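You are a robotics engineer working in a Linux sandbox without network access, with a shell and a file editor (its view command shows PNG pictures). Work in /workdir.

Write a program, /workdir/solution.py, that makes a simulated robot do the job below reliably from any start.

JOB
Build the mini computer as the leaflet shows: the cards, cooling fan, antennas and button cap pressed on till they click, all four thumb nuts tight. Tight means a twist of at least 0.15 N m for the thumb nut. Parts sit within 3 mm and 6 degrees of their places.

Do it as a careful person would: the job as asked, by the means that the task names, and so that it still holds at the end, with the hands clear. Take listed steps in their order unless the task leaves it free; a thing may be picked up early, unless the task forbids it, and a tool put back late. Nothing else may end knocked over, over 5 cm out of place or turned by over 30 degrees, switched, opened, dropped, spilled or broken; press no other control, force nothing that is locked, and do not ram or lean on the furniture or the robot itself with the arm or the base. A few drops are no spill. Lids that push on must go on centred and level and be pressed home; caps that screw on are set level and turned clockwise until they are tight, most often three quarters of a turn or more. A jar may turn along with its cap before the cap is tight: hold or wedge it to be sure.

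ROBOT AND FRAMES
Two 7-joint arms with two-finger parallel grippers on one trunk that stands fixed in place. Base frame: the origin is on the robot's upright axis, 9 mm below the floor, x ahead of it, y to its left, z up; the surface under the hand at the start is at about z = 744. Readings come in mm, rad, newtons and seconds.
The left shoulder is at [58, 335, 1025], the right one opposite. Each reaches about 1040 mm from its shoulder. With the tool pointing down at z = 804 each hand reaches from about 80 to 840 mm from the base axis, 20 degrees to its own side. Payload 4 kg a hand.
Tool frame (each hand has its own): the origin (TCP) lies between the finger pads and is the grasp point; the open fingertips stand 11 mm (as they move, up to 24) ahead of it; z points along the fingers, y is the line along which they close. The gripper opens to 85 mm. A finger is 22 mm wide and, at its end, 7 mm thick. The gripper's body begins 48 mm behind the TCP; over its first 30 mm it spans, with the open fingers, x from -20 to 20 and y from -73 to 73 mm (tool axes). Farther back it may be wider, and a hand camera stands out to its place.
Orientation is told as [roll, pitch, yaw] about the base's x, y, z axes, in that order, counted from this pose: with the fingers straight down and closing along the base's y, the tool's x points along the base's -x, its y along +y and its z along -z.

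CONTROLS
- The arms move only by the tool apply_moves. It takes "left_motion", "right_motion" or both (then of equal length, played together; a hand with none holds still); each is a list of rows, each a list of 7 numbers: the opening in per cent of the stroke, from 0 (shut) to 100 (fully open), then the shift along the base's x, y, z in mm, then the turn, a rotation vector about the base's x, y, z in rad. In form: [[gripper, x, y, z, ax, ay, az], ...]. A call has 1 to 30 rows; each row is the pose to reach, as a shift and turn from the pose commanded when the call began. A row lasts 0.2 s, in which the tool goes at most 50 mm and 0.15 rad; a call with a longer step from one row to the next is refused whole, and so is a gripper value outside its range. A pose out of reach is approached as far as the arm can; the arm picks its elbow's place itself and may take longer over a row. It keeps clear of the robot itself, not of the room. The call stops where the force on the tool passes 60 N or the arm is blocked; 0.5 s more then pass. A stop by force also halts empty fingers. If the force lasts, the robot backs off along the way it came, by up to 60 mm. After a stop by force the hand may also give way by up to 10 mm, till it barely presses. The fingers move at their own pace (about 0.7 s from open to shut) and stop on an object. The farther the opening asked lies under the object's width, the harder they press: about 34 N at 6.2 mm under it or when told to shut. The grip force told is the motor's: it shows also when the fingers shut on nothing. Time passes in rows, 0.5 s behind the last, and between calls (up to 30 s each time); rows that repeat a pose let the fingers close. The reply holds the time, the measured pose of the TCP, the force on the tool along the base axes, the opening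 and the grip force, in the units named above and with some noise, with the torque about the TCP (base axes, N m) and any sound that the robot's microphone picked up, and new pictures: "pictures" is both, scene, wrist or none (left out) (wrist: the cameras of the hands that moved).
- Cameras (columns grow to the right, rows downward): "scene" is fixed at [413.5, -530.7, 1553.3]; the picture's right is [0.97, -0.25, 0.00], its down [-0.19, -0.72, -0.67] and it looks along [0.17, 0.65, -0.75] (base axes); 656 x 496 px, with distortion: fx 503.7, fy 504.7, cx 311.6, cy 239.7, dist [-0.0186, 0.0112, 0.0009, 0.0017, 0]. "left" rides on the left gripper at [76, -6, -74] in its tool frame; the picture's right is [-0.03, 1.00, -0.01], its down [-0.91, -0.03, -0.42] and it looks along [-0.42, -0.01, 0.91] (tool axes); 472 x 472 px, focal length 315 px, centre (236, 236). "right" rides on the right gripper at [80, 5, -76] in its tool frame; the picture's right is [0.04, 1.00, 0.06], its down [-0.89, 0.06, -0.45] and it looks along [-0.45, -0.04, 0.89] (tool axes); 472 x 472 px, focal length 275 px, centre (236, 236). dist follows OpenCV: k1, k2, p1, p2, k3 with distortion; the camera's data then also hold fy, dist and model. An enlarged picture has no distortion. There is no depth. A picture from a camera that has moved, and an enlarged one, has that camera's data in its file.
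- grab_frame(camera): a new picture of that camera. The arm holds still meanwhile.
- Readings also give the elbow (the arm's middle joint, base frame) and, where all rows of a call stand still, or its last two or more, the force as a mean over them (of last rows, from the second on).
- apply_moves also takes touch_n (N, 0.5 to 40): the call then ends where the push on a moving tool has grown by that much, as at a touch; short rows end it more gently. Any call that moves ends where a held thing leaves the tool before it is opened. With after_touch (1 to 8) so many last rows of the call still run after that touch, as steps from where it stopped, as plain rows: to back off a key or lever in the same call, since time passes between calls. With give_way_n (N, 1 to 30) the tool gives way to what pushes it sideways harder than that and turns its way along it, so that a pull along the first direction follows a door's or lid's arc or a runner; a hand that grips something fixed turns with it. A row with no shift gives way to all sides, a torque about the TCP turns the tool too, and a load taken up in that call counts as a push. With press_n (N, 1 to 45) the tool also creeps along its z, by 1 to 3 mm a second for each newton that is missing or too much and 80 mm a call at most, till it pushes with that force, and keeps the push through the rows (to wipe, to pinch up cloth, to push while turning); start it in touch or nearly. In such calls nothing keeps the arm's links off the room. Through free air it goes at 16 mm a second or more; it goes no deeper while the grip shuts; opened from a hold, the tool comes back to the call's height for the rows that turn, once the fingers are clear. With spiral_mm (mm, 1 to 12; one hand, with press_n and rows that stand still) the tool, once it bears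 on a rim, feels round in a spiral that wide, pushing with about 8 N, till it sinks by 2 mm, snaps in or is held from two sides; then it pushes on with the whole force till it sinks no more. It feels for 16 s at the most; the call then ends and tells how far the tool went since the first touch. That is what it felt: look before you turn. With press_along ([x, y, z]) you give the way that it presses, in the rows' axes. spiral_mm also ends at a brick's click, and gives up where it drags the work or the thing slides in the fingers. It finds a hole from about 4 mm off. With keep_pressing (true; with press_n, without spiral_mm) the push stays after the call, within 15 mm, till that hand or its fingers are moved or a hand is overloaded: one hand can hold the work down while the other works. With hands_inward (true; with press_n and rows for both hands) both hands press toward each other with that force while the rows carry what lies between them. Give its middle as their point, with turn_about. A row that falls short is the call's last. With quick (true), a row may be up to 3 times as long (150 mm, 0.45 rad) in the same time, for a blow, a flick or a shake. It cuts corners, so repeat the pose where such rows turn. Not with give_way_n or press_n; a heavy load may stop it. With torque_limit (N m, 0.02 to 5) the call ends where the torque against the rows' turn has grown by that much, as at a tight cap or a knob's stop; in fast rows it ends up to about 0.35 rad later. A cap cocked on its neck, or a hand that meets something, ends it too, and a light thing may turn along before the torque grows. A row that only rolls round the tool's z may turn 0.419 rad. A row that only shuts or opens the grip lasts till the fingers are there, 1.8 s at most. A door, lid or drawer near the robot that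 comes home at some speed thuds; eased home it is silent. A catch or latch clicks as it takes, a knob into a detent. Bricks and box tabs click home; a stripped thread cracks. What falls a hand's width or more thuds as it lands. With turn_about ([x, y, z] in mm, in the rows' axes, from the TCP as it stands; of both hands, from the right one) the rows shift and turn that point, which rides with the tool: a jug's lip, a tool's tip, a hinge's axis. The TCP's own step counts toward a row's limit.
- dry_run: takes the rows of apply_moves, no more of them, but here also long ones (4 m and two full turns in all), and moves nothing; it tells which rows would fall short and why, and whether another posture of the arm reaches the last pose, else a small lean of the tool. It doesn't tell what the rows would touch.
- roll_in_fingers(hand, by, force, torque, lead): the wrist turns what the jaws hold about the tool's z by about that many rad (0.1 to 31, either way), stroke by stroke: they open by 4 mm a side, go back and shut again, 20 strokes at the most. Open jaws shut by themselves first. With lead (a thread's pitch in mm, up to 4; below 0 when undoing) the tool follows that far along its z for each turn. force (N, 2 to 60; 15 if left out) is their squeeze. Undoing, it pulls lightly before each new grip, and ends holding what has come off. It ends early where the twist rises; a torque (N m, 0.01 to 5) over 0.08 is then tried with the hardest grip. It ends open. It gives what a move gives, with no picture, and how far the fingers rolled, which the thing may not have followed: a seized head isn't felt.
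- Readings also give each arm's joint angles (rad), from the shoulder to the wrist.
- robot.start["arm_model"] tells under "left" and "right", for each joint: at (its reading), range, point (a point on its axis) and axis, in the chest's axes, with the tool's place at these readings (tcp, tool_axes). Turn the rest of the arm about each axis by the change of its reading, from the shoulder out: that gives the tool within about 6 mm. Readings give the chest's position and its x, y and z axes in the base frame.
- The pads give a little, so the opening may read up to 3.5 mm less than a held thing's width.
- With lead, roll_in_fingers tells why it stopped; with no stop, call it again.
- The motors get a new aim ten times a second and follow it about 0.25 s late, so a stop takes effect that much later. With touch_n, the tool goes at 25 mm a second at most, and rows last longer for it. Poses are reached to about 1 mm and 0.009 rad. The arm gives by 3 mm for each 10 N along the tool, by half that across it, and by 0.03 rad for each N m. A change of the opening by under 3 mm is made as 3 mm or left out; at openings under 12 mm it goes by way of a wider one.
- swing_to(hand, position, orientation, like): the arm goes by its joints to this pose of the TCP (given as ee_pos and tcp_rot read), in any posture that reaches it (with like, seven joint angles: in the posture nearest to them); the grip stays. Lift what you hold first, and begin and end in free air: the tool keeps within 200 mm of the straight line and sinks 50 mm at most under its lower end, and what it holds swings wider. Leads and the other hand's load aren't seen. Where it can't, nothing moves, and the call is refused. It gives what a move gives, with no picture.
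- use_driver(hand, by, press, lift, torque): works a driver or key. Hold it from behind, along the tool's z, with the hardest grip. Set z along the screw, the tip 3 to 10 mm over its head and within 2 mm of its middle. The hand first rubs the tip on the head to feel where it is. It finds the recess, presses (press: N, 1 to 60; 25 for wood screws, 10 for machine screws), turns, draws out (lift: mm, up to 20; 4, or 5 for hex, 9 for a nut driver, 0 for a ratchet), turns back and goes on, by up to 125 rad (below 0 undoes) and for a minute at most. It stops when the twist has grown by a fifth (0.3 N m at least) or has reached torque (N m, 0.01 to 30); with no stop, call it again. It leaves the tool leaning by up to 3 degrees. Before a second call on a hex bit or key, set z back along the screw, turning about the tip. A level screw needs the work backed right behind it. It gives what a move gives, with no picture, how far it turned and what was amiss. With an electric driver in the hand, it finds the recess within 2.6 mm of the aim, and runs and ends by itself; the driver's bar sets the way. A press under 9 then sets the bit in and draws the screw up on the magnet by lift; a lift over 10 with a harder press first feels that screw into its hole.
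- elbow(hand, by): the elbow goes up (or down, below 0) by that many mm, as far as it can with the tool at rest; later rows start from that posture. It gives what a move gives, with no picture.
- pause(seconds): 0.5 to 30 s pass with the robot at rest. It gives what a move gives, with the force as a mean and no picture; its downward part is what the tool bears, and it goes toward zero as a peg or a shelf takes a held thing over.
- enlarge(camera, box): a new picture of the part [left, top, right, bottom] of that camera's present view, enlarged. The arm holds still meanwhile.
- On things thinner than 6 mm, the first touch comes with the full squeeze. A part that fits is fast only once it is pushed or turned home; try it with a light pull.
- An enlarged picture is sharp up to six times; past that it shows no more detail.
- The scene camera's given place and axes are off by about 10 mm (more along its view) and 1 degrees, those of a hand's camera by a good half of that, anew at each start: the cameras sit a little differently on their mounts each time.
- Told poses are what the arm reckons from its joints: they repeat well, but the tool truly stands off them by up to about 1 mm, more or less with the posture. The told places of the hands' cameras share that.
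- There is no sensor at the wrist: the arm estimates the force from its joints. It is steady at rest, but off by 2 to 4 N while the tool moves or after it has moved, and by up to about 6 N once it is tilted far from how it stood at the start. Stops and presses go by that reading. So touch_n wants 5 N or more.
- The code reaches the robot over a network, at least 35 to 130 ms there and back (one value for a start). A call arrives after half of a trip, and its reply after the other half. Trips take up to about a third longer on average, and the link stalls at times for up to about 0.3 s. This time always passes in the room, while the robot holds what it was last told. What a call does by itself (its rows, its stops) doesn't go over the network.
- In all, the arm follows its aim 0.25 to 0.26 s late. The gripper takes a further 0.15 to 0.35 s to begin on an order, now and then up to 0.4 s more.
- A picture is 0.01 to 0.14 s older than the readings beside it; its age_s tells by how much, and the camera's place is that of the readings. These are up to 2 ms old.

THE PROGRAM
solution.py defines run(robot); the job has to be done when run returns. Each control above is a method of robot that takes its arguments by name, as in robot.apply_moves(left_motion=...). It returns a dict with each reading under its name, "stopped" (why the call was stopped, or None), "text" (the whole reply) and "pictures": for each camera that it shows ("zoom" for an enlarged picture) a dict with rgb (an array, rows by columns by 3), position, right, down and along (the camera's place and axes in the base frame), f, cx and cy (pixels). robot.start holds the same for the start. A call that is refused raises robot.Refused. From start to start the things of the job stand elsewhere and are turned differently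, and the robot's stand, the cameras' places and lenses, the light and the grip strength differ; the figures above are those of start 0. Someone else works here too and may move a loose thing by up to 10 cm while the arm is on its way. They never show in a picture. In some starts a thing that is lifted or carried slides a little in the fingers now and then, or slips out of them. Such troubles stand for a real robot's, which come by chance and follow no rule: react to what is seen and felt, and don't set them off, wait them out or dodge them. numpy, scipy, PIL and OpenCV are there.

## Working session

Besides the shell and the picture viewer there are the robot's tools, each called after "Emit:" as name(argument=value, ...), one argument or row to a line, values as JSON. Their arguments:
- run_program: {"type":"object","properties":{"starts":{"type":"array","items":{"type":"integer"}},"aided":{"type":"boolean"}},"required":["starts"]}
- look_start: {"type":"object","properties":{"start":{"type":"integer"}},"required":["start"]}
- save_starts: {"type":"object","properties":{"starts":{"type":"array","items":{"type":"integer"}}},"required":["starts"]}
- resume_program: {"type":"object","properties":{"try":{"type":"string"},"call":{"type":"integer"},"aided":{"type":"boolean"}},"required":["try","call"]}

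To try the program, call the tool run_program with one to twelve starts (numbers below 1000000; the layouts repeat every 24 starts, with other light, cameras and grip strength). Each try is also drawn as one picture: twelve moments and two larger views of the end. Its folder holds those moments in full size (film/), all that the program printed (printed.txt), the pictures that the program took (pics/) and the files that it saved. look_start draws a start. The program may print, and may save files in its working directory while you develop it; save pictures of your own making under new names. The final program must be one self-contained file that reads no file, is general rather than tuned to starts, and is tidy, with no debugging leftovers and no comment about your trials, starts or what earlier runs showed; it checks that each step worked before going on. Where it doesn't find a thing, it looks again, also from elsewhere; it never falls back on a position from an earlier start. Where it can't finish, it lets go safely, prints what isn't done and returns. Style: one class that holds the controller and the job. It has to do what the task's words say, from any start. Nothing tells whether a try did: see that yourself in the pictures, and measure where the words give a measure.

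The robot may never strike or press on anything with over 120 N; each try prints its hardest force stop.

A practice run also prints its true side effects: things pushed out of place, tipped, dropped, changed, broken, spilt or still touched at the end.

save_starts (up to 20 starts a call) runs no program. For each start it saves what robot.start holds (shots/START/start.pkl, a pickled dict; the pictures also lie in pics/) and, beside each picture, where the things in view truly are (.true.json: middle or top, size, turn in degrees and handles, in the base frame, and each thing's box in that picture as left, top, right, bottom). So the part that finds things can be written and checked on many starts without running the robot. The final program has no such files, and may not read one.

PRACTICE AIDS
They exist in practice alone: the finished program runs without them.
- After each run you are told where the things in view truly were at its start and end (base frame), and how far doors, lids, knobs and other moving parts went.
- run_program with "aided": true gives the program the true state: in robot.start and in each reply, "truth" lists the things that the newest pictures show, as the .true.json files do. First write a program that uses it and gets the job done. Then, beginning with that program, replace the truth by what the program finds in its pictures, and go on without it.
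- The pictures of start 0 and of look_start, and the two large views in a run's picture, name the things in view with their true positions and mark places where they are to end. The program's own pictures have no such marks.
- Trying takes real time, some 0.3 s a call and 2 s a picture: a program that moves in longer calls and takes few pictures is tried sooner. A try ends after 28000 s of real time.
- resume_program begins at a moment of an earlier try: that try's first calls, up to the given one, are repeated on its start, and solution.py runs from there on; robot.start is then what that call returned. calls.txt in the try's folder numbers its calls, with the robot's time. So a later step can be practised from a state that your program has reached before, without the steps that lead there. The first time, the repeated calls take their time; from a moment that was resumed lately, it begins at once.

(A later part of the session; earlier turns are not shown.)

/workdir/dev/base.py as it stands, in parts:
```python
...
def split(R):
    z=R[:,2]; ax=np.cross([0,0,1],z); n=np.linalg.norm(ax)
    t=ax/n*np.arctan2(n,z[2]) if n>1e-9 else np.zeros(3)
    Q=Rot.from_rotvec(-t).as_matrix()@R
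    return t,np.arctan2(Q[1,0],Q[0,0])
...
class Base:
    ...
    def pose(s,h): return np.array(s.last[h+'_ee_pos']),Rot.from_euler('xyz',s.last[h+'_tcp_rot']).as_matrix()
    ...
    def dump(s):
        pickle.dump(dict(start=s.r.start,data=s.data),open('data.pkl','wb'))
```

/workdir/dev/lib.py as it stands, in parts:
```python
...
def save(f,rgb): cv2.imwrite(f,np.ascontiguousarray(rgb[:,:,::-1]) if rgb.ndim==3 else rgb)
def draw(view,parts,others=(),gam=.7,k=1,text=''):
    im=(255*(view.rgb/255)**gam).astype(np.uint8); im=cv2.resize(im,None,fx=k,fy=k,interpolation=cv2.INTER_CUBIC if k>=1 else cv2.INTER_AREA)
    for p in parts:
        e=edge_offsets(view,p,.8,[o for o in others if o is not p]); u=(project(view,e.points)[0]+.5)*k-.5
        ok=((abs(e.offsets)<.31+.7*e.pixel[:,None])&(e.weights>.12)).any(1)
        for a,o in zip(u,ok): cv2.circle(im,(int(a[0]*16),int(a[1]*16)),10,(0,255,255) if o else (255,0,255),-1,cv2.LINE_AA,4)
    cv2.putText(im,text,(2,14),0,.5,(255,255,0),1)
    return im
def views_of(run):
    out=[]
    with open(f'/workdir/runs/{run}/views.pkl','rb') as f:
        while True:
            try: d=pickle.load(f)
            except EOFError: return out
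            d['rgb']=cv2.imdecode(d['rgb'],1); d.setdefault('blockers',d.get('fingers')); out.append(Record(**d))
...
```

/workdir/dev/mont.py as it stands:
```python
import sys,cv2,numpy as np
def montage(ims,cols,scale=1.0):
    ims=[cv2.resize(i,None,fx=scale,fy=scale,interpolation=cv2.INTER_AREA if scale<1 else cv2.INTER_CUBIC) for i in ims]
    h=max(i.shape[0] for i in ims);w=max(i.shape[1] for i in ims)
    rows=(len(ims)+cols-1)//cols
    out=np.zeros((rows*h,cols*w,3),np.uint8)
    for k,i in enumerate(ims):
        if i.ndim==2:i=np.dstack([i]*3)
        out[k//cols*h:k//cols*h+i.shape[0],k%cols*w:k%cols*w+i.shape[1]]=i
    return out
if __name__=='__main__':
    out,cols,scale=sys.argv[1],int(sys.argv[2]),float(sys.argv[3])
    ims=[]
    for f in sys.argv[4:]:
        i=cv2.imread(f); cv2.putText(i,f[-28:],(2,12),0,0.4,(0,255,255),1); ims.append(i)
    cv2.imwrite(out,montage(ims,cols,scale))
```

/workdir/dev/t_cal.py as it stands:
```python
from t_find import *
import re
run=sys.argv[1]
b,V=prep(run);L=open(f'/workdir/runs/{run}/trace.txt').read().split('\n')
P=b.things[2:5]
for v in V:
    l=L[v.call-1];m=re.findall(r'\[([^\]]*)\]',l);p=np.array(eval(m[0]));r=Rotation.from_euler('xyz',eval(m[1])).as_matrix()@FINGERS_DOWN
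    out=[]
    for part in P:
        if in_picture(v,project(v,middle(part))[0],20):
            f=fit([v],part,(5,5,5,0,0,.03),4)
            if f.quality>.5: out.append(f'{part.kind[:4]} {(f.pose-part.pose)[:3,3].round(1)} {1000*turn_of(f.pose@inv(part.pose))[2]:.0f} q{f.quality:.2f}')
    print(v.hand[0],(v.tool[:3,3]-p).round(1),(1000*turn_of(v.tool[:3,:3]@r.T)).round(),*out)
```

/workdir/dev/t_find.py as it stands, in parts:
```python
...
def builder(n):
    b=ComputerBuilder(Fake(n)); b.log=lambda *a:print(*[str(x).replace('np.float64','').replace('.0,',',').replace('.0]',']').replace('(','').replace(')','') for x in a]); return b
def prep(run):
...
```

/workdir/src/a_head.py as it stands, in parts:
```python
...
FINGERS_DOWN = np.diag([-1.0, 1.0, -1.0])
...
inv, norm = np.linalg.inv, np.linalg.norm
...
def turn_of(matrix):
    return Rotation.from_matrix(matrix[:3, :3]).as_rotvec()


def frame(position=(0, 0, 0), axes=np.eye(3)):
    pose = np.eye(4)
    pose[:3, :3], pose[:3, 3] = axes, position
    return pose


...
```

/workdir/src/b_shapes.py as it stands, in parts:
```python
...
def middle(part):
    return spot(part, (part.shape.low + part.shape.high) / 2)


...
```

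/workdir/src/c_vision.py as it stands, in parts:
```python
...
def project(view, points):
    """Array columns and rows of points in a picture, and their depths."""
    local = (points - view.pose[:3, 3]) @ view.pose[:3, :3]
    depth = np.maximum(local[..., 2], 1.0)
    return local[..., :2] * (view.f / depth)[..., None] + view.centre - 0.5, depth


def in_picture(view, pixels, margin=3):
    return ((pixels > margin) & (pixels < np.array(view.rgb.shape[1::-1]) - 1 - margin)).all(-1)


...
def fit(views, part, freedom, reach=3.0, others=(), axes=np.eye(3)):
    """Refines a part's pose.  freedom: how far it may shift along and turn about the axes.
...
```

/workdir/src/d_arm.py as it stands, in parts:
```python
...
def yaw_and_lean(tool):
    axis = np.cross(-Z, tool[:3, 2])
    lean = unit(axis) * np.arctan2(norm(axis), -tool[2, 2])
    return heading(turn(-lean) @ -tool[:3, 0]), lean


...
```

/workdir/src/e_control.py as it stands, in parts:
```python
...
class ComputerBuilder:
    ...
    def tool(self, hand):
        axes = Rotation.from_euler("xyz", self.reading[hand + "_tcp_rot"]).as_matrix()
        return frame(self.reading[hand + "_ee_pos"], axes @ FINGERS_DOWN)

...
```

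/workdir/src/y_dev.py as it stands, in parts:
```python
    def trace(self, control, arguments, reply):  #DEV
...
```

```bash
cd /workdir; grep -v '\[(\[' runs/010*/log.txt | cut -c1-260
```

```text
[54 v23] calibration 0.81 (23, (0.48879925482737685)) 24 [(([-5.14, -6.2 , -3.19]), ([-1.32,  8.09, -7.03])), (([ 1.06, -3.73, -3.44]), ([-7.47,  0.41, -0.49]))] 746.62 99.35
[54 v23] ===== main board
[54 v23] plan left 0.16 21.36 ((1.817375458467213), ([-0.04,  0.  ,  0.  ])) ((-2.6425412470955623), ([ 0.02,  0.  , -0.  ]))
[59 v24] look main board [ 1.08 -0.84 -0.22] [0.01 0.   0.  ] 0.58 0.76
[61 v24] at grasp [ 0.19  0.12 -0.02]
[62 v24] gripped main board 22.1 21.36 33.7 [0.09 0.02 0.08] [0.4, 0.9, 5.5]
[64 v25] hold main board [-0.17 -1.09  1.19] [-0.05 -1.8   0.04] 0.28 0.95 w 22.1 F [0.8, 0.0, -0.3]
[66 v26] ref base plate [-1.49 -0.01 -0.  ] [-0.   -0.   -0.34] 0.1 0.95 22
[67 v27] hold main board [ 0.03 -0.06  0.02] [ 0.08  0.1  -0.01] 0.37 0.95 w 22.1 F [1.5, 0.8, 0.4]
[68 v27] hover [-0.06 -0.17 71.31] [-0.1, -0.7, 0.4] [0.13, 0.08, -0.04] w 22.1
[70 v28] apply_moves stopped in row 7 (left hand): the force on the tool changed by as much as was asked; the commanded pose now lies on the row's line, as far along as the tool got
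[70 v28] touch True [ 0.62 -1.06 64.53] [3.2, 0.4, 1.3] [-0.12, 0.51, 0.06] w 22.1
[71 v29] hold main board [0.01 0.34 0.02] [-0.79  0.64 -0.17] 0.39 0.97 w 22.1 F [3.2, 0.4, 1.3]
[71 v29] after [ 0.79 -1.35 64.5 ] [3.2, 0.4, 1.3] [-0.12, 0.51, 0.06] w 22.1
[72 v29] open [ 0.74 -1.22 64.19] [1.8, 0.4, 1.3] [0.01, 0.41, 0.15] w 30.7
[75 v30] seated [-1.9  -0.56  1.4 ] [-0.1   0.47 -0.45] 0.17
[75 v30] ===== processor
[75 v30] plan right 0.13 29.81 ((-2.8851484678716934), ([ 0.04, -0.15,  0.  ])) ((-2.650113097058804), ([ 0.09, -0.13,  0.  ]))
[79 v31] look processor [ 1.44 -0.51  0.02] [-0.  0. -0.] 0.46 0.6
[81 v31] at grasp [-0.04  0.24  0.37]
[82 v31] gripped processor 0.0 29.81 23.7 [-0.04  0.14  0.47] [-1.2, 0.2, 1.0]
[84 v32] hold processor [ 1.66 -0.25 -0.84] [-0.11  2.19 -0.06] 0.02 0.04 w 0.0 F [-1.5, 0.4, -1.8]
[86 v33] ref main board [-0.69  3.55  0.03] [-0.02  0.01 -0.33] 0.11 0.14 448
[87 v34] hold processor [ 1.27  1.05 -0.56] [-0.15 -1.59 -0.06] 0.04 0.24 w 0.0 F [-1.1, 1.1, 0.2]
[88 v34] hover [ 0.46  0.32 16.22] [-0.7, 2.5, -0.6] [-0.24, -0.08, -0.03] w 0.0
[90 v35] apply_moves stopped in row 11 (right hand): the force on the tool changed by as much as was asked; the commanded pose now lies on the row's line, as far along as the tool got
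[90 v35] touch True [ 0.32  0.26 -0.73] [-0.9, 1.4, 0.4] [-0.08, -0.12, -0.11] w 0.0
[91 v36] hold processor [ 0.5  -1.02 -0.29] [-0.22  2.32  0.08] 0.1 0.31 w 0.0 F [-0.9, 1.4, 0.4]
[91 v36] after [ 0.24  1.36 -0.34] [-0.9, 1.4, 0.4] [-0.08, -0.12, -0.11] w 0.0
[92 v36] open [-0.22  1.39  0.47] [-0.3, 2.3, 2.6] [-0.13, -0.11, -0.12] w 38.7
[95 v37] seated [ 0.69 -2.63 -1.05] [-0.15 -0.27  0.04] 0.36
[95 v37] ===== memory stick
[95 v37] plan left 0.28 4.77 ((-3.004382376147952), ([ 0.02, -0.15,  0.  ])) ((2.057307813324586), ([-0.11, -0.07,  0.  ]))
[99 v38] look memory stick [ 3.    1.06 -0.  ] [-0.   -0.    0.01] 0.75 1.0
[101 v38] at grasp [-0.53 -0.18 -1.14]
[102 v38] gripped memory stick 5.1 4.77 31.2 [-0.43  0.02 -0.14] [1.9, 1.2, 2.7]
[104 v39] hold memory stick [-1.69 -0.74  1.17] [-0.38 -0.85 -0.69] 0.07 0.91 w 5.1 F [0.7, 0.3, 1.5]
[106 v40] ref main board [ 3.08 -3.36  1.51] [-0.38  0.26  0.28] 0.57 0.93 483
[107 v41] hold memory stick [-0.62 -0.14  0.25] [-0.49 -0.74  0.44] 0.3 0.88 w 4.8 F [1.4, -0.6, -0.1]
[108 v41] hover [-0.13  0.01 12.99] [-0.2, 1.9, 1.1] [-0.1, 0.09, -0.05] w 4.8
[110 v42] apply_moves stopped in row 7 (left hand): the force on the tool changed by as much as was asked; the commanded pose now lies on the row's line, as far along as the tool got
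[110 v42] touch True [ 0.37 -0.19  4.39] [0.5, 0.6, 1.9] [-0.03, 0.16, 0.12] w 4.8
[111 v42] press 15 [ 1.   -0.28  1.59] [-0.6, 0.7, 13.9] [0.36, 0.52, 0.07] w 4.8
[112 v42] apply_moves heard: snap
[112 v42] press 28 [0.83 0.03 0.89] [-5.6, 5.6, 25.7] [0.15, 0.56, 0.0] w 5.1
[113 v42] press 40 [0.93 0.03 0.79] [-10.0, 7.1, 38.8] [0.19, 0.68, 0.0] w 5.1
[114 v43] hold memory stick [1.88 0.19 1.02] [-0.26 -2.    0.27] 0.31 0.74 w 5.1 F [-10.0, 7.1, 38.8]
[114 v43] after [ 1.72 -1.83  0.07] [-10.0, 7.1, 38.8] [0.19, 0.68, 0.0] w 5.1
[115 v43] open [ 1.85 -1.86  0.16] [-0.1, 1.4, 2.6] [-0.16, 0.09, 0.03] w 14.1
[118 v44] seated [ 0.43  0.26 -0.66] [-0.25  0.43 -0.5 ] 1.0
[118 v44] ===== memory stick
[118 v44] plan left 1.56 4.77 ((-3.0008485956467696), ([ 0.02, -0.15,  0.  ])) ((2.062609790273785), ([-0.12, -0.07,  0.  ]))
[120 v45] look memory stick [ 2.56  1.76 -0.  ] [-0. -0.  0.] 0.76 0.94
[122 v45] at grasp [-0.2  -0.31 -0.26]
[123 v45] gripped memory stick 5.1 4.77 31.4 [ 0.7  -0.61 -0.06] [1.2, 1.3, 1.8]
[125 v46] hold memory stick [ 0.03 -0.09 -0.22] [-0.13  0.09 -0.81] 0.26 0.87 w 5.1 F [1.4, -0.3, -0.2]
[127 v47] ref main board [0.92 0.04 0.53] [-0.21  0.09 -0.09] 0.54 0.94 454
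[128 v48] hold memory stick [-0.61 -0.07  0.62] [-0.32 -0.21  0.3 ] 0.29 0.81 w 4.8 F [1.4, 1.2, 2.4]
[129 v48] hover [ 0.23 -0.02 13.22] [0.6, 1.7, 1.1] [-0.22, 0.21, -0.09] w 4.8
[131 v49] apply_moves stopped in row 7 (left hand): the force on the tool changed by as much as was asked; the commanded pose now lies on the row's line, as far along as the tool got
[131 v49] touch True [0.2  0.15 5.12] [0.5, 0.5, 1.7] [0.07, 0.17, -0.04] w 4.8
[132 v49] press 15 [ 1.23 -1.02  5.42] [-2.8, 1.4, 14.9] [-0.06, 0.36, -0.15] w 4.8
[133 v49] press 28 [ 1.34 -1.55  5.52] [-5.4, 3.7, 27.6] [0.01, 0.49, -0.17] w 4.8
[134 v49] press 40 [ 1.84 -1.95  5.52] [-9.4, 5.6, 37.2] [-0.06, 0.42, -0.16] w 5.1
[135 v50] hold memory stick [3.01 0.34 1.1 ] [-0.34 -0.21 -0.21] 0.27 0.73 w 5.1 F [-9.4, 5.6, 37.2]
[135 v50] after [ 2.98 -4.89  4.86] [-9.4, 5.6, 37.2] [-0.06, 0.42, -0.16] w 5.1
[136 v50] open [ 3.88 -5.09  5.26] [0.2, 0.7, 1.5] [-0.01, 0.13, -0.12] w 14.1
[139 v51] seated [-0.19 -0.04  0.96] [-0.2   0.32 -0.32] 1.0
[139 v51] ===== network card
[139 v51] plan left 0.21 4.77 ((1.6957133840596792), ([ 0.,  0., -0.])) ((-2.6510603336318175), ([ 0.01,  0.01, -0.  ]))
[141 v52] look network card [ 1.46 -2.36  0.01] [-0.    0.    0.01] 0.77 1.0
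[143 v52] at grasp [ 0.25 -0.41 -0.33]
[144 v52] gripped network card 4.8 4.77 31.0 [0.05 0.09 0.27] [0.3, 0.3, 1.9]
[146 v53] hold network card [-2.59 -0.94  0.69] [-0.18 -2.47 -0.28] 0.12 0.73 w 4.8 F [1.7, 0.6, 0.2]
[148 v54] ref main board [-0.7   1.33 -0.74] [-0.29 -0.02  0.01] 0.53 0.91 442
[149 v55] hold network card [-1.31  0.09  0.53] [-0.17 -1.53  0.29] 0.18 0.77 w 4.8 F [2.2, 0.4, 1.0]
[150 v55] hover [-0.81  0.47 12.88] [1.0, 1.3, 1.8] [-0.2, 0.21, -0.03] w 4.8
[152 v56] apply_moves stopped in row 7 (left hand): the force on the tool changed by as much as was asked; the commanded pose now lies on the row's line, as far along as the tool got
[152 v56] touch True [-0.41 -0.33  4.98] [1.2, 2.2, 0.8] [-0.25, 0.27, -0.01] w 4.8
[153 v56] press 15 [-0.41 -0.37  4.88] [-4.0, 2.3, 14.4] [-0.01, 0.24, -0.01] w 4.8
[154 v56] press 28 [-0.39 -0.55  4.57] [-7.8, 2.4, 27.2] [0.1, 0.18, -0.03] w 4.8
[155 v56] press 40 [-0.32 -0.99  3.97] [-10.7, 2.8, 39.2] [0.28, 0.25, -0.06] w 5.1
[156 v57] hold network card [-1.39  0.25  0.72] [-0.03 -1.16 -0.07] 0.23 0.8 w 5.1 F [-10.7, 2.8, 39.2]
[156 v57] after [-1.37 -1.84  3.13] [-10.7, 2.8, 39.2] [0.28, 0.25, -0.06] w 5.1
[157 v57] open [-0.61 -1.37  3.93] [-0.1, -1.0, -0.2] [0.17, 0.02, -0.05] w 14.1
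[160 v58] seated [ 0.42 -0.49 -0.55] [-0.94 -0.48 -0.57] 0.88
[160 v58] ===== storage card
[160 v58] plan right 0.36 4.77 ((-2.9972059402842683), ([ 0.02, -0.15,  0.  ])) ((-1.0801613518315671), ([ 0.14,  0.08, -0.  ]))
[164 v59] look storage card [3.4  0.51 0.  ] [-0.   -0.   -0.02] 0.58 1.0
[166 v59] at grasp [ 0.82 -0.02 -0.35]
[167 v59] gripped storage card 4.8 4.77 30.9 [ 0.92 -0.02  0.05] [-0.7, 1.3, 0.3]
[169 v60] hold storage card [ 0.26  0.67 -1.8 ] [-0.1  -1.37 -0.15] 0.23 1.0 w 4.8 F [-0.6, 0.0, -0.7]
[171 v61] ref main board [-0.1  -0.58  0.6 ] [-0.12 -0.19  0.13] 0.53 0.93 382
[172 v62] hold storage card [ 0.61  0.18 -0.79] [ 0.02 -0.02 -0.1 ] 0.24 0.97 w 4.8 F [-1.0, 1.5, -0.4]
[173 v62] hover [-0.84 -0.31 12.52] [-0.8, 0.3, 0.5] [0.12, -0.37, -0.04] w 4.8
[175 v63] apply_moves stopped in row 8 (right hand): the force on the tool changed by as much as was asked; the commanded pose now lies on the row's line, as far along as the tool got
[175 v63] touch True [-0.51  1.42  5.83] [-1.2, 1.3, 1.1] [0.02, -0.32, -0.01] w 4.8
[176 v63] press 15 [-0.45  1.78  5.53] [-4.3, -3.9, 15.1] [-0.07, -0.21, -0.04] w 4.8
[177 v63] apply_moves heard: snap
[177 v63] press 28 [-0.55  2.19  4.3 ] [-7.2, -9.2, 28.6] [-0.47, -0.32, -0.06] w 5.1
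[178 v63] press 40 [-0.58  2.33  4.2 ] [-8.3, -12.9, 38.3] [-0.52, -0.29, -0.03] w 5.1
[179 v64] hold storage card [ 2.7   0.06 -0.14] [-0.03 -0.04 -0.07] 0.25 0.88 w 5.1 F [-8.3, -12.9, 38.3]
[179 v64] after [-1.78  4.67  4.81] [-8.3, -12.9, 38.3] [-0.52, -0.29, -0.03] w 5.1
[180 v64] open [-1.68  4.27  4.91] [-0.8, 0.6, -0.5] [0.07, -0.29, -0.01] w 14.1
[183 v65] seated [-0.62 -0.19  0.23] [-0.2   0.29  0.62] 0.98
[183 v65] ===== heat sink
[183 v65] plan left 0.2 49.68 ((2.881988318331981), ([ 0.01, -0.  ,  0.  ])) ((-2.6486396833727586), ([ 0.01,  0.  , -0.  ]))
[187 v66] look heat sink [ 1.53  0.42 -0.48] [ 0.   -0.   -0.01] 0.66 0.84
[189 v66] at grasp [-0.    0.    0.19]
[190 v66] gripped heat sink 49.6 49.68 33.9 [ 0.2  -0.2   0.19] [1.4, 0.6, 2.1]
[192 v67] hold heat sink [-0.57 -0.75  1.16] [-0.71 -0.16  0.24] 0.45 0.9 w 49.6 F [1.9, 1.5, -2.6]
[194 v68] ref main board [ 0.79  0.05 -0.39] [-0.13 -0.06 -0.03] 0.54 0.91 361
[195 v69] hold heat sink [ 0.08 -0.   -0.09] [-0.1  -0.24 -0.02] 0.69 0.86 w 49.6 F [0.8, 0.5, -1.1]
[196 v69] hover [-0.83 -1.   13.95] [-0.4, 1.2, -0.7] [-0.19, 0.04, -0.02] w 49.6
[198 v70] apply_moves stopped in row 9 (left hand): the force on the tool changed by as much as was asked; the commanded pose now lies on the row's line, as far along as the tool got
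[198 v70] touch True [-0.3   0.05 -2.06] [1.2, 1.1, 0.6] [-0.11, 0.22, 0.08] w 49.6
[199 v71] hold heat sink [-0.14 -0.03 -0.01] [-0.05 -0.16  0.01] 0.63 0.86 w 49.6 F [1.2, 1.1, 0.6]
[199 v71] after [-0.44  0.02 -2.05] [1.2, 1.1, 0.6] [-0.11, 0.22, 0.08] w 49.6
[200 v71] open [-0.44  0.02 -1.95] [1.2, 1.2, 2.8] [-0.11, 0.22, 0.05] w 59.2
[203 v72] seated [ 0.31  0.   -2.56] [-0.23 -0.09  0.55] 0.89
[203 v72] ===== cooling fan
[203 v72] plan left 0.03 49.48 ((-1.9895738235777578), ([-0.01, -0.  ,  0.  ])) ((2.0632548826946016), ([ 0.,  0., -0.]))
[206 v73] look cooling fan [-0.36  2.01 -0.19] [ 0. -0.  0.] 0.6 0.82
[208 v73] at grasp [ 0.35 -0.47 -0.09]
[209 v73] gripped cooling fan 49.6 49.48 33.8 [ 0.15 -0.37 -0.19] [-0.1, 1.4, 2.5]
[211 v74] hold cooling fan [-0.8  -0.82  0.95] [-0.03  0.03 -0.34] 0.58 0.93 w 49.6 F [1.7, 1.7, 0.5]
[213 v75] ref heat sink [ 1.63 -1.91 -1.2 ] [ 0.02 -0.01  0.44] 0.74 0.69 103
[214 v76] hold cooling fan [-0.12  0.02  0.18] [-0.09 -0.02 -0.01] 0.69 0.93 w 49.6 F [1.2, 1.7, 1.9]
[215 v76] hover [ 0.25 -0.11 12.13] [2.2, 2.3, 3.0] [-0.25, 0.41, -0.02] w 49.6
[217 v77] apply_moves stopped in row 9 (left hand): the force on the tool changed by as much as was asked; the commanded pose now lies on the row's line, as far along as the tool got
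[217 v77] touch True [-0.25  0.19 -0.07] [1.2, 2.3, 2.3] [-0.26, 0.27, -0.02] w 49.6
[218 v77] apply_moves heard: snap
[218 v77] press 15 [-0.31  0.55 -1.28] [-3.1, 3.3, 16.7] [-0.21, 0.43, 0.03] w 49.6
[219 v77] press 28 [-0.31  0.55 -1.38] [-5.2, 4.5, 27.9] [-0.19, 0.56, 0.01] w 49.6
[220 v77] press 40 [-0.29  0.56 -1.37] [-6.5, 5.8, 40.9] [-0.13, 0.71, 0.0] w 49.6
[221 v78] hold cooling fan [ 0.15  0.   -0.14] [ 0.01 -0.11  0.02] 0.57 0.88 w 49.6 F [-6.5, 5.8, 40.9]
[221 v78] after [-0.22  0.43 -1.23] [-6.5, 5.8, 40.9] [-0.13, 0.71, 0.0] w 49.6
[222 v78] open [ 0.48 -0.08 -1.43] [2.3, 0.4, 0.5] [-0.08, 0.4, -0.03] w 58.2
[225 v79] seated [-0.02  0.25 -0.57] [-0.24 -0.13 -0.33] 0.71
[225 v79] ===== spacer
[225 v79] plan left 0.0 13.91 ((2.617995150117743), ([-0.  ,  0.01,  0.  ])) ((3.1110364580383094), ([ 0.02,  0.  , -0.  ]))
[228 v80] look spacer [ 2.05 -0.27 -0.05] [ 0.  0. -0.] 0.75 1.0
[230 v80] at grasp [ 0.2   0.06 -0.63]
[231 v80] gripped spacer 13.4 13.91 34.1 [ 0.2   0.06 -0.43] [0.7, 1.3, 1.4]
[233 v81] hold spacer [-0.47 -1.16  0.56] [-0.66 -1.    0.02] 0.27 0.97 w 13.4 F [1.1, 0.8, -1.1]
[235 v82] ref base plate [3.31 2.96 0.02] [-0.   -0.01 -0.22] 0.31 0.66 86
[236 v83] hold spacer [-0.69  0.17  1.22] [-0.15  0.85  0.01] 0.39 0.86 w 13.4 F [0.1, 1.7, 0.3]
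[237 v83] hover [-0.53 -0.07 68.69] [0.0, 2.0, 0.6] [-0.19, 0.1, -0.07] w 13.4
[239 v84] apply_moves stopped in row 7 (left hand): the force on the tool changed by as much as was asked; the commanded pose now lies on the row's line, as far along as the tool got
[239 v84] touch True [-0.13 -0.07 60.49] [0.1, 0.5, 3.4] [-0.08, 0.07, -0.02] w 13.4
[240 v85] hold spacer [-0.57  0.07  1.02] [ 0.18  0.86 -0.02] 0.38 0.84 w 13.4 F [0.1, 0.5, 3.4]
[240 v85] after [-0.7  -0.08 59.46] [0.1, 0.5, 3.4] [-0.08, 0.07, -0.02] w 13.4
[241 v85] open [-0.6  -0.08 59.46] [0.2, 0.5, 3.1] [-0.08, 0.07, -0.01] w 23.7
[244 v86] seated [-0.25 -2.14  0.53] [-1.46  0.24  0.02] 0.99
[244 v86] ===== spacer
[244 v86] plan right 0.07 13.91 ((-2.617992909380805), ([ 0.,  0., -0.])) ((-2.12881638078682), ([ 0.02, -0.  ,  0.  ]))
[248 v87] look spacer [ 1.28  0.41 -0.06] [-0.  0. -0.] 0.69 1.0
[250 v87] at grasp [ 0.17  0.19 -0.16]
[251 v87] gripped spacer 13.4 13.91 33.5 [0.07 0.39 0.04] [0.1, 1.4, 1.5]
[253 v88] hold spacer [-1.39  0.44  1.15] [-0.17 -0.22 -0.08] 0.37 0.87 w 13.1 F [-1.9, 1.3, -0.1]
[255 v89] ref base plate [-1.64 -2.14  0.42] [-0.13  0.07  0.71] 0.3 0.78 114
[256 v90] hold spacer [-0.77 -0.11  1.37] [-0.24  1.07 -0.08] 0.4 0.87 w 13.1 F [-0.5, -1.1, -1.9]
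[257 v90] hover [ 0.01 -0.61 68.96] [-1.0, 0.6, -1.1] [0.03, -0.26, -0.1] w 13.1
[260 v91] apply_moves stopped in row 13 (right hand): the force on the tool changed by as much as was asked; the commanded pose now lies on the row's line, as far along as the tool got
[260 v91] touch True [ 0.06 -0.27  0.07] [-0.5, 0.9, 0.7] [-0.04, -0.05, -0.04] w 13.1
[261 v92] hold spacer [-0.15 -0.12  1.12] [-0.19  1.46 -0.01] 0.26 0.71 w 13.1 F [-0.5, 0.9, 0.7]
[261 v92] after [-0.14 -0.32 -1.04] [-0.5, 0.9, 0.7] [-0.04, -0.05, -0.04] w 13.1
[262 v92] open [-0.14 -0.22 -1.04] [-0.5, 0.5, 0.6] [0.03, -0.06, -0.04] w 23.0
[265 v93] seated [-0.09  0.26 -1.61] [-0.66 -0.52 -0.04] 0.96
[265 v93] ===== spacer
[265 v93] plan left 0.05 13.91 ((2.6179937844584016), ([ 0., -0.,  0.])) ((2.596022728057135), ([ 0.02,  0.  , -0.  ]))
[268 v94] look spacer [ 2.43 -0.25 -0.06] [-0.  0. -0.] 0.72 1.0
[270 v94] at grasp [-0.07 -0.9   0.18]
[271 v94] gripped spacer 13.1 13.91 33.6 [ 0.43 -0.9  -0.32] [-0.4, 0.9, 2.1]
[273 v95] hold spacer [-0.64 -0.06  0.37] [-1.47 -0.62  0.01] 0.32 0.94 w 13.1 F [0.3, 0.8, -0.7]
[275 v96] ref base plate [1.08 0.37 0.16] [-0.08  0.06 -0.66] 0.35 0.89 92
[276 v97] hold spacer [-0.71  0.16  1.25] [ 0.01  0.93 -0.02] 0.36 0.97 w 13.1 F [0.0, 0.7, -0.2]
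[277 v97] hover [ 0.61  0.25 69.46] [0.8, 3.3, 1.6] [-0.33, 0.28, -0.03] w 13.1
[279 v98] apply_moves stopped in row 13 (left hand): the force on the tool changed by as much as was asked; the commanded pose now lies on the row's line, as far along as the tool got
[279 v98] touch True [-0.01 -0.08 48.47] [0.9, 1.8, 3.5] [-0.3, 0.28, 0.01] w 13.1
[280 v99] hold spacer [-0.64  0.04  1.06] [ 0.25  0.65 -0.06] 0.37 0.98 w 13.1 F [0.9, 1.8, 3.5]
[280 v99] after [-0.57  0.27 47.43] [0.9, 1.8, 3.5] [-0.3, 0.28, 0.01] w 13.1
[281 v99] open [-0.47  0.17 47.43] [1.3, 2.0, 3.1] [-0.3, 0.25, 0.01] w 23.0
[284 v100] seated [ 0.16 -0.18  1.99] [-1.08  0.1   0.01] 0.94
[284 v100] ===== spacer
[284 v100] plan right 0.16 13.91 ((-2.6178075445386835), ([ 0.07, -0.13,  0.  ])) ((-2.1288202947150165), ([ 0.15, -0.08,  0.  ]))
[287 v101] look spacer [ 2.07  0.66 -0.04] [-0.  0. -0.] 0.51 0.95
[289 v101] at grasp [0.3  0.16 0.16]
[290 v101] gripped spacer 12.8 13.91 34.0 [ 0.1  -0.04 -0.24] [-0.1, 1.3, -0.5]
[292 v102] hold spacer [-0.6   0.21  0.75] [ 0.28 -1.01  0.06] 0.28 0.72 w 12.8 F [-0.9, 1.6, -0.4]
[294 v103] ref base plate [ 4.17 -2.07 -0.07] [-0.03  0.    0.93] 0.28 0.49 92
[295 v104] hold spacer [-0.64 -0.05  1.15] [ 0.16  0.79 -0.01] 0.32 0.91 w 12.8 F [-1.0, 0.0, -1.0]
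[296 v104] hover [-0.1  -0.57 68.64] [-1.6, 0.1, 0.0] [0.08, -0.24, 0.01] w 12.8
[298 v105] apply_moves stopped in row 7 (right hand): the force on the tool changed by as much as was asked; the commanded pose now lies on the row's line, as far along as the tool got
[298 v105] touch True [ 0.1  -0.27 62.74] [-0.3, 0.0, 1.8] [0.05, -0.02, 0.13] w 12.8
[299 v106] hold spacer [-0.64  0.01  0.98] [-0.26  0.42 -0.06] 0.31 0.86 w 12.8 F [-0.3, 0.0, 1.8]
[299 v106] after [-0.13 -0.68 61.66] [-0.3, 0.0, 1.8] [0.05, -0.02, 0.13] w 12.8
[300 v106] open [-0.13 -0.68 61.66] [-0.5, 0.0, 1.4] [0.08, -0.07, 0.12] w 23.0
[303 v107] seated [-0.62 -0.05  0.66] [-0.59 -0.17 -0.01] 0.44
[303 v107] ===== top plate
[303 v107] plan left 0.07 49.68 ((1.8011082356912156), ([-0.03, -0.04,  0.  ])) ((2.06319258156158), ([ 0.02,  0.  , -0.  ]))
[307 v108] look top plate [ 0.6  -0.09 -0.08] [0. 0. 0.] 0.61 0.76
[309 v108] at grasp [-0.34 -0.11 -0.47]
[310 v108] gripped top plate 51.8 49.68 34.0 [-0.44 -0.01 -0.27] [0.3, 1.7, 1.1]
[312 v109] hold top plate [-0.27 -0.29 -0.53] [-1.63 -2.21 -0.07] 0.68 1.0 w 51.8 F [0.8, 0.1, -1.6]
[314 v110] ref base plate [-2.53 -2.74 -0.  ] [-0.   -0.   -0.49] 0.11 1.0 14
[315 v111] hold top plate [ 0.   -0.02 -0.  ] [-0.11 -0.01 -0.05] 0.72 1.0 w 51.8 F [1.6, 0.8, -0.5]
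[316 v111] hover [-0.07  0.77 23.13] [0.2, 1.9, 0.4] [-0.23, 0.22, 0.01] w 51.8
[318 v112] apply_moves stopped in row 7 (left hand): the force on the tool changed by as much as was asked; the commanded pose now lies on the row's line, as far along as the tool got
[318 v112] touch True [-0.14 -0.57 17.07] [1.1, -0.6, 0.1] [0.05, 0.28, 0.01] w 51.8
[319 v113] hold top plate [-0.05 -0.    0.07] [-0.01  0.16  0.06] 0.69 0.98 w 51.8 F [1.1, -0.6, 0.1]
[319 v113] after [-0.15 -0.53 16.99] [1.1, -0.6, 0.1] [0.05, 0.28, 0.01] w 51.8
[320 v113] open [ 0.15  0.43 17.03] [-1.2, 0.0, 1.4] [0.0, -0.04, 0.02] w 59.2
[323 v114] seated [-0.04  0.38  0.88] [0.95 0.62 0.73] 0.26
[323 v114] ===== nuts
```

```bash
cd /workdir/dev; python3 t_cal.py 010_start0; grep -n "grab_frame\|enlarge" ../runs/010_start0/trace.txt | head -24 | sed 's/.*q \[/q [/' 
```

```text
0 0.81 (23, np.float64(0.48879925482737685)) [(array([-5.1, -6.2, -3.2]), array([-1.3,  8.1, -7. ])), (array([ 1.1, -3.7, -3.4]), array([-7.5,  0.4, -0.5]))] 746.62 0.9935 true z 744.0 22
r [ 0.3  0.4 -0.3] [ 4. -1.  0.] base [-0.6  2.1 -1.7] -5 q0.81
r [0.1 0.5 0.1] [ 3. -2.  0.]
r [ 0.6  0.  -0.2] [ 3. -2.  2.]
r [ 0.7  0.2 -0.2] [ 2. -2. -1.]
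l [ 0.6  0.  -0.4] [ 1. -4. -0.] top  [ 0.3 -2.3  4.2] -13 q0.87 base [-0.4  0.4 -1. ] -10 q0.88
l [ 0.4  0.2 -0.1] [ 2. -4.  1.] main [-0.4 -3.6  5.7] -7 q0.81
l [ 0.5  0.3 -0.2] [ 3. -2. -0.] main [-0.2 -0.7 -3.2] 4 q0.91
l [ 0.3  0.4 -0.3] [ 3. -3. -1.] main [ 0.4 -0.3 -0.9] -4 q0.90 top  [0.3 0.8 2.1] 8 q0.97
q [0.339, 0.052, -0.037, 1.785, -0.117, 0.988, 0.185] [82.0, -328.0, 1445.1] 
q [0.401, 0.429, 0.052, 1.417, 0.066, 0.742, -0.07] [223.1, -267.1, 1407.1] 
q [0.206, 0.367, 0.286, 1.503, 0.106, 0.785, -0.136] [211.0, -303.9, 1417.0] 
q [0.271, 0.01, 0.316, 1.831, 0.264, 1.051, -0.332] [68.1, -334.0, 1446.1] 
q [-0.272, 0.129, -0.745, 1.7, 0.019, 1.08, 0.016] [106.0, 350.0, 1443.0] 
q [0.038, 0.489, -0.515, 1.353, 0.443, 0.885, -0.328] [255.1, 329.0, 1398.0] 
q [-0.482, 0.438, -0.377, 1.398, 0.312, 0.843, -0.243] [213.7, 417.1, 1406.9] 
q [-0.565, 0.089, -0.326, 1.728, 0.201, 1.079, -0.251] [87.1, 354.0, 1444.3] 
q [0.461, 0.651, -0.086, 1.201, 0.106, 1.616, 1.632] [291.1, 222.0, 1359.9] 
q [0.693, 0.25, -0.065, 2.142, 0.494, 0.733, 1.173] [143.1, 268.0, 1433.0] 
q [-0.354, 0.714, 0.038, 1.724, -0.611, 1.276, 1.658] [316.0, 431.0, 1342.9] 
q [0.59, 0.024, -0.36, 2.196, 0.527, 0.831, -0.094] [70.0, 329.9, 1444.9] 
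q [0.0, 0.372, 0.206, 2.025, -0.62, 0.935, 0.171] [214.1, 334.9, 1415.9] 
q [1.225, 0.777, 0.417, 1.559, 0.243, 1.262, -1.141] [166.0, 52.9, 1323.0] 
q [1.009, -0.044, 0.815, 2.133, -0.077, 0.829, -1.723] [58.9, 345.0, 1445.0] 
q [0.787, 1.152, 0.632, 0.815, -0.248, 1.892, -1.695] [336.9, 60.9, 1192.8] 
q [0.937, 0.595, 0.129, 1.257, -0.152, 1.162, -1.756] [204.0, -142.0, 1372.8] 
q [1.283, 0.541, 0.436, 1.768, -0.407, 0.524, -1.677] [128.1, -122.1, 1383.9] 
q [1.176, 0.745, 0.188, 1.391, 0.028, 0.852, -0.806] [175.1, -68.1, 1333.0] 
q [0.909, 0.281, 0.03, 2.019, -0.15, 0.293, -0.635] [135.9, -240.9, 1429.0] 
q [1.061, 0.874, -0.162, 1.042, 0.396, 1.239, 0.452] [222.0, -50.9, 1295.0] 
q [0.361, 1.075, -0.524, 0.932, -0.113, 1.288, 0.904] [407.2, -206.0, 1227.9] 
q [0.965, 0.895, -0.485, 0.749, 0.501, 1.574, 1.571] [250.9, -64.9, 1290.0] 
q [0.742, 0.663, -0.129, 1.529, -0.169, 0.682, 2.269] [254.1, -159.2, 1356.9] Traceback (most recent call last):
  File "/workdir/dev/t_cal.py", line 13, in <module>
    print(v.hand[0],(v.tool[:3,3]-p).round(1),(1000*turn_of(v.tool[:3,:3]@r.T)).round(),*out)
                     ~~~~~~~~~~~~^~
ValueError: operands could not be broadcast together with shapes (3,) (4,) 
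```

View /workdir/runs/010_start0/film.png

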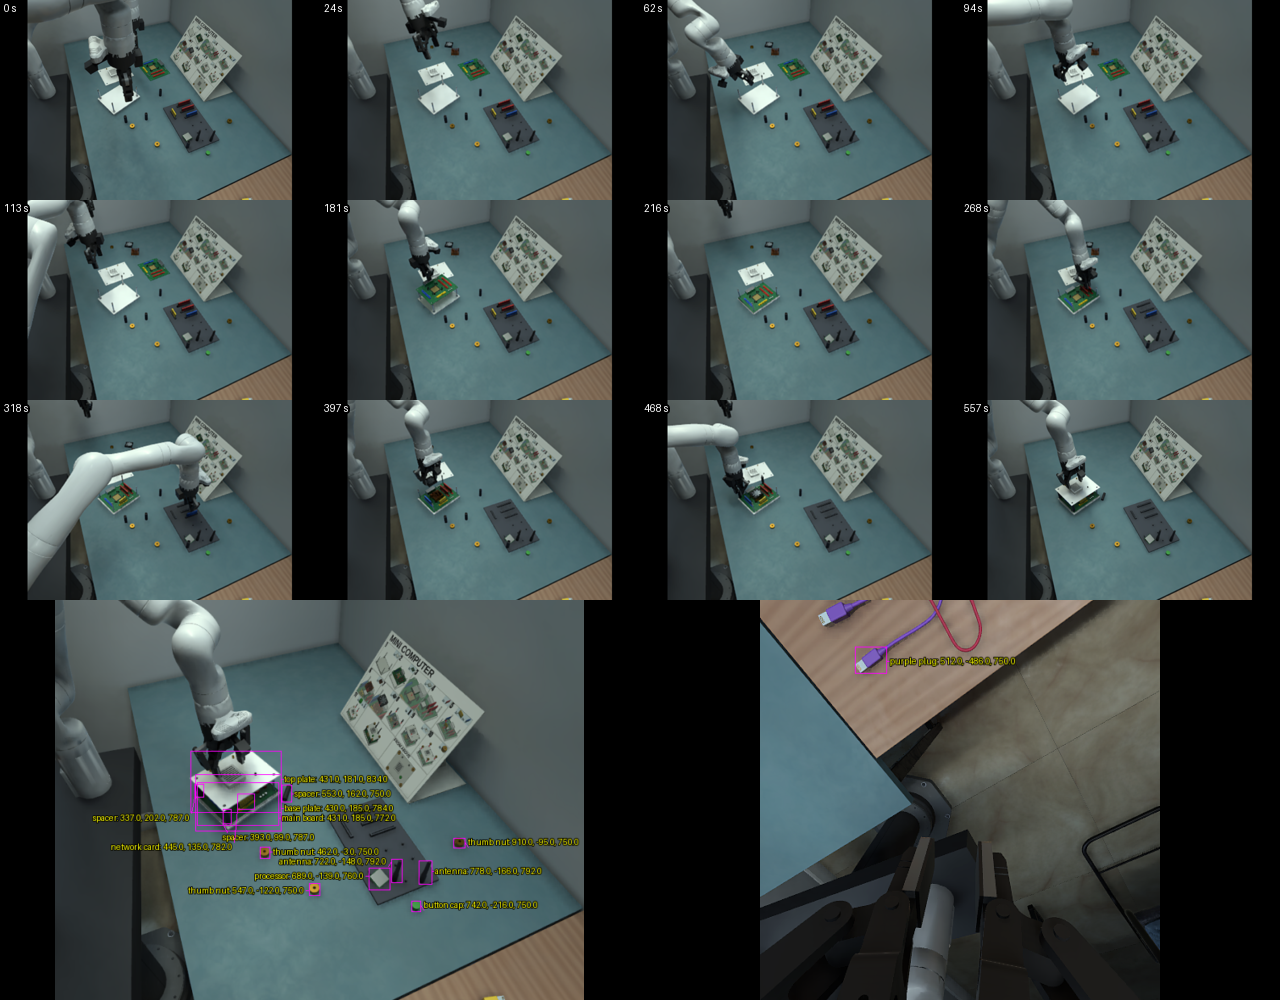

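```bash
cd /workdir/dev; cat >> lib.py <<'E'
import re
def reading_of(run,call):
    l=open(f'/workdir/runs/{run}/trace.txt').read().split('\n');l=[x for x in l if x.startswith(f'{call} ')][0];m=re.findall(r'\[([^\]]*)\]',l[l.index('} t '):])
    return frame(eval(m[0]),Rotation.from_euler('xyz',eval(m[1])).as_matrix()@FINGERS_DOWN)
E
python3 - <<'E'
from t_find import *
run='010_start0';b=builder(0)
for v in views_of(run)[:36]:
    T=reading_of(run,v.call);d=v.tool@inv(T)
    print(v.number,v.hand[0],T[:3,3].round(),round(yaw_and_lean(T)[0],1),(v.tool-T)[:3,3].round(1),(1000*turn_of(d)).round(1),'tool frame',(inv(T)@v.tool)[:3,3].round(1),(1000*turn_of(inv(T)@v.tool)).round(1))
E
```

```text
0 r [ 440. -146. 1070.] -2.6 [ 0.3  0.4 -0.3] [ 3.9 -1.3  0.5] tool frame [ 0.3 -0.2  0.5] [2.8 3.  0.3]
1 r [ 665. -119. 1059.] -2.8 [0.1 0.5 0.1] [ 3.4 -2.2  0.4] tool frame [ 0.2 -0.4  0. ] [2.3 3.2 1.1]
2 r [ 657. -385. 1062.] 3.0 [ 0.6  0.  -0.2] [ 2.8 -1.8  1.9] tool frame [ 0.4 -0.2  0.4] [3.5 1.6 0.1]
3 r [ 446. -415. 1071.] 2.9 [ 0.7  0.2 -0.2] [ 1.9 -2.5 -0.5] tool frame [ 0.6 -0.5  0.3] [2.2 1.7 1.5]
4 l [ 437.  145. 1075.] 2.7 [ 0.6  0.  -0.4] [ 1.4 -3.9 -0. ] tool frame [ 0.4 -0.3  0.5] [2.9 2.8 1. ]
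5 l [ 661.  129. 1063.] 2.8 [ 0.4  0.2 -0.1] [ 2.1 -3.8  0.6] tool frame [ 0.2 -0.3  0.2] [3.1 3.  0.9]
6 l [ 661.  489. 1064.] -2.9 [ 0.5  0.3 -0.2] [ 2.5 -2.2 -0.5] tool frame [ 0.4 -0.1  0.4] [1.4 2.8 1.2]
7 l [ 450.  481. 1073.] -2.7 [ 0.3  0.4 -0.3] [ 3.1 -2.8 -0.9] tool frame [ 0.3 -0.2  0.4] [1.4 3.9 0.9]
8 l [470. 125. 981.] 1.0 [ 0.1 -0.  -0.1] [-1.4 -1.6  0. ] tool frame [-0.  -0.1  0.1] [2.1 0.3 0. ]
9 l [373. 166. 908.] 0.8 [ 0.4 -0.2  0.3] [-0.5 -0.4 -0.4] tool frame [-0.2 -0.4 -0.2] [0.7 0.1 0.2]
10 l [450. 307. 873.] 2.2 [ 0.8 -0.2 -0.1] [ 0.6 -4.6  0.5] tool frame [ 0.6 -0.5  0.1] [3.6 1.7 2.5]
11 l [328. 149. 971.] 1.9 [ 0.3 -0.1  0. ] [ 0.5 -2.9 -0.9] tool frame [ 0.2 -0.2  0.1] [2.8 1.  0.8]
12 l [425. 261. 904.] -2.7 [ 0.3 -0.1 -0.2] [ 3.1 -2.6  0.3] tool frame [0.2 0.1 0.2] [1.8 3.6 0.8]
13 l [396.  80. 876.] -3.0 [ 0.4  0.  -0.1] [ 3.  -1.5  0.5] tool frame [0.3 0.1 0.1] [ 2.9  1.6 -0.8]
14 l [381. 242. 985.] -1.6 [ 0.1  0.3 -0.2] [ 2.1 -1.9 -0. ] tool frame [0.3 0.  0.1] [-1.9  2.1  0.7]
15 l [497. 106. 866.] -1.8 [-0.3  0.2  0.1] [ 2.2  0.1 -0.9] tool frame [ 0.1 -0.3  0.2] [ 0.3  2.4 -0.2]
16 r [421. 126. 980.] 2.2 [ 0.3  0.2 -0.2] [ 1.9 -3.4 -0.3] tool frame [ 0.  -0.3  0.2] [ 3.9  0.3 -0.1]
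17 r [379. 134. 899.] 2.1 [ 0.2  0.1 -0. ] [ 1.9 -2.3 -0.1] tool frame [ 0.  -0.2  0.1] [ 3.  -0.5 -0.2]
18 r [388. 175. 866.] -2.9 [ 0.6  0.1 -0.1] [ 3.7 -1.2 -0.9] tool frame [0.5 0.  0.2] [3.  2.2 1.6]
19 r [376.  75. 956.] -3.0 [0.3 0.3 0.1] [ 3.7 -1.7  0.1] tool frame [ 0.3 -0.3  0.2] [3.5 2.2 0.3]
20 r [394. 203. 892.] -1.4 [-0.1  0.1 -0.4] [ 1.3  1.  -0.7] tool frame [ 0.1 -0.2  0.4] [0.8 1.3 0.9]
21 r [491. 130. 868.] -1.6 [ 0.1  0.6 -0.1] [1.7 0.3 1.2] tool frame [0.5 0.1 0.2] [ 0.9  1.1 -1.6]
22 r [370. 223. 982.] -0.3 [-0.2 -0.3 -0.2] [ 0.7 -0.1 -0.4] tool frame [ 0.1 -0.4  0.2] [-0.6  0.1  0.5]
23 r [423. 146. 883.] -0.2 [-0.4  0.2  0.2] [-1.4 -0.2 -1.1] tool frame [ 0.4  0.2 -0.2] [ 1.4 -0.8  0.9]
24 l [712. 408. 833.] 1.8 [ 0.3 -0.2 -0.1] [-0.5 -1.8 -1.2] tool frame [ 0.3 -0.2  0.1] [1.6 0.9 1.3]
25 l [716. 390. 809.] 1.8 [ 0.4 -0.2 -0.2] [-0.5 -2.8  0.2] tool frame [ 0.3 -0.3  0.2] [ 2.6  1.2 -0.1]
26 l [299. 175. 877.] -2.6 [ 0.2  0.2 -0.2] [ 2.5 -1.9  0.1] tool frame [ 0.3 -0.1  0.2] [ 1.3  2.8 -0.1]
27 l [299. 175. 877.] -2.6 [ 0.2  0.3 -0.2] [ 2.7 -1.7 -0.2] tool frame [ 0.3 -0.1  0.2] [1.5 2.8 0.2]
28 l [391. 226. 863.] -2.6 [ 0.5  0.2 -0.2] [ 2.  -1.8  0.4] tool frame [0.5 0.  0.2] [ 0.9  2.5 -0.4]
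29 l [391. 225. 856.] -2.6 [ 0.2  0.3 -0.1] [ 4.1 -2.1  0.7] tool frame [ 0.3 -0.1  0.1] [ 2.7  3.8 -0.6]
30 l [391. 225. 885.] -2.6 [ 0.6  0.4 -0.4] [ 1.5 -3.3 -0.8] tool frame [ 0.7 -0.   0.4] [-0.3  3.6  0.8]
31 r [ 658. -132.  847.] -2.9 [ 0.5  0.6 -0.2] [ 3.6 -1.5  0.3] tool frame [ 0.6 -0.4  0.3] [3.1 2.4 0.2]
32 r [ 682. -127.  825.] -2.9 [ 0.2  0.1 -0.1] [ 2.4 -1.6 -0.2] tool frame [ 0.2 -0.1  0.2] [1.9 2.2 0.5]
33 r [394. 166. 873.] -2.7 [ 0.4  0.6 -0.3] [ 3.3 -1.4  0.1] tool frame [ 0.6 -0.3  0.4] [2.3 2.8 0.1]
34 r [394. 166. 873.] -2.7 [ 0.5  0.6 -0.2] [ 3.5 -1.6  0.2] tool frame [ 0.7 -0.3  0.3] [2.3 3.  0.1]
35 r [413. 181. 807.] -2.7 [ 0.2  0.2 -0. ] [ 3.  -1.6 -0.6] tool frame [ 0.3 -0.1  0.1] [1.8 2.8 0.8]
```

```bash
cd /workdir/dev; cat > t_cal.py <<'E'
from t_find import *
run=sys.argv[1]
b,V=prep(run);pickle.dump((b.things,b.correction),open('/tmp/cal.pkl','wb'))
P=b.things[2:5];print([(p.pose[:3,3],np.degrees(turn_of(p.pose))) for p in P])
for v in V:
    out=[]
    for part in P:
        if in_picture(v,project(v,middle(part))[0],20):
            f=fit([v],part,(5,5,5,0,0,.03),4)
            out.append(f'{part.kind[:4]} {(f.pose-part.pose)[:3,3].round(1)} {1000*turn_of(f.pose@inv(part.pose))[2]:.0f} q{f.quality:.2f}')
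    print(v.number,v.hand[0],*out)
save('/workdir/view/a.png',montage([draw(v,P,text=str(v.number)) for v in V[8:24:2]],4))
E
python3 t_cal.py 010_start0
```

```text
0 0.81 (23, np.float64(0.48879925482737685)) [(array([-5.1, -6.2, -3.2]), array([-1.3,  8.1, -7. ])), (array([ 1.1, -3.7, -3.4]), array([-7.5,  0.4, -0.5]))] 746.62 0.9935 true z 744.0 20
[(array([664.472, 364.061, 746.621]), array([ -2.23 ,  -1.416, -75.86 ])), (array([440.164, 383.861, 744.613]), array([-1.959, -1.825, 13.194])), (array([429.423, 185.221, 744.187]), array([ 1.325, -0.324, 28.592]))]
0 r base [-0.6  2.1 -1.7] -5 q0.81
1 r
2 r
3 r
4 l top  [ 0.3 -2.3  4.2] -13 q0.87 base [-0.4  0.4 -1. ] -10 q0.88
5 l main [-0.4 -3.6  5.7] -7 q0.81
6 l main [-0.2 -0.7 -3.2] 4 q0.91
7 l main [ 0.4 -0.3 -0.9] -4 q0.90 top  [0.3 0.8 2.1] 8 q0.97
8 l base [ 0.  -0.1 -0.4] -1 q0.87
9 l base [-0.6 -1.   0.2] 6 q0.83
10 l base [1.  0.2 1.4] 1 q0.75
11 l base [-0.2 -0.  -0.4] 4 q0.86
12 l base [0.4 1.7 2.2] 2 q0.75
13 l base [-0.1 -0.2 -1. ] -6 q0.75
14 l base [-0.4  0.4  1.7] 3 q0.71
15 l base [ 0.1 -1.3  0.7] -13 q0.82
16 r base [ 0.   0.6 -0.4] -2 q0.85
17 r top  [ 1.5  1.4 -2. ] -33 q0.68 base [-0.4  0.2 -0.2] 0 q0.89
18 r base [-0.1 -0.2  0.7] -4 q0.89
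19 r base [-0.3  0.5 -0.4] -0 q0.86
20 r base [-0.9  0.1  1.4] 4 q0.75
21 r base [-1.  -0.7 -0.5] -6 q0.82
22 r base [ 3.  -1.7 -2.5] 7 q0.72
23 r base [-1.  -0.5  1.1] 3 q0.83
```

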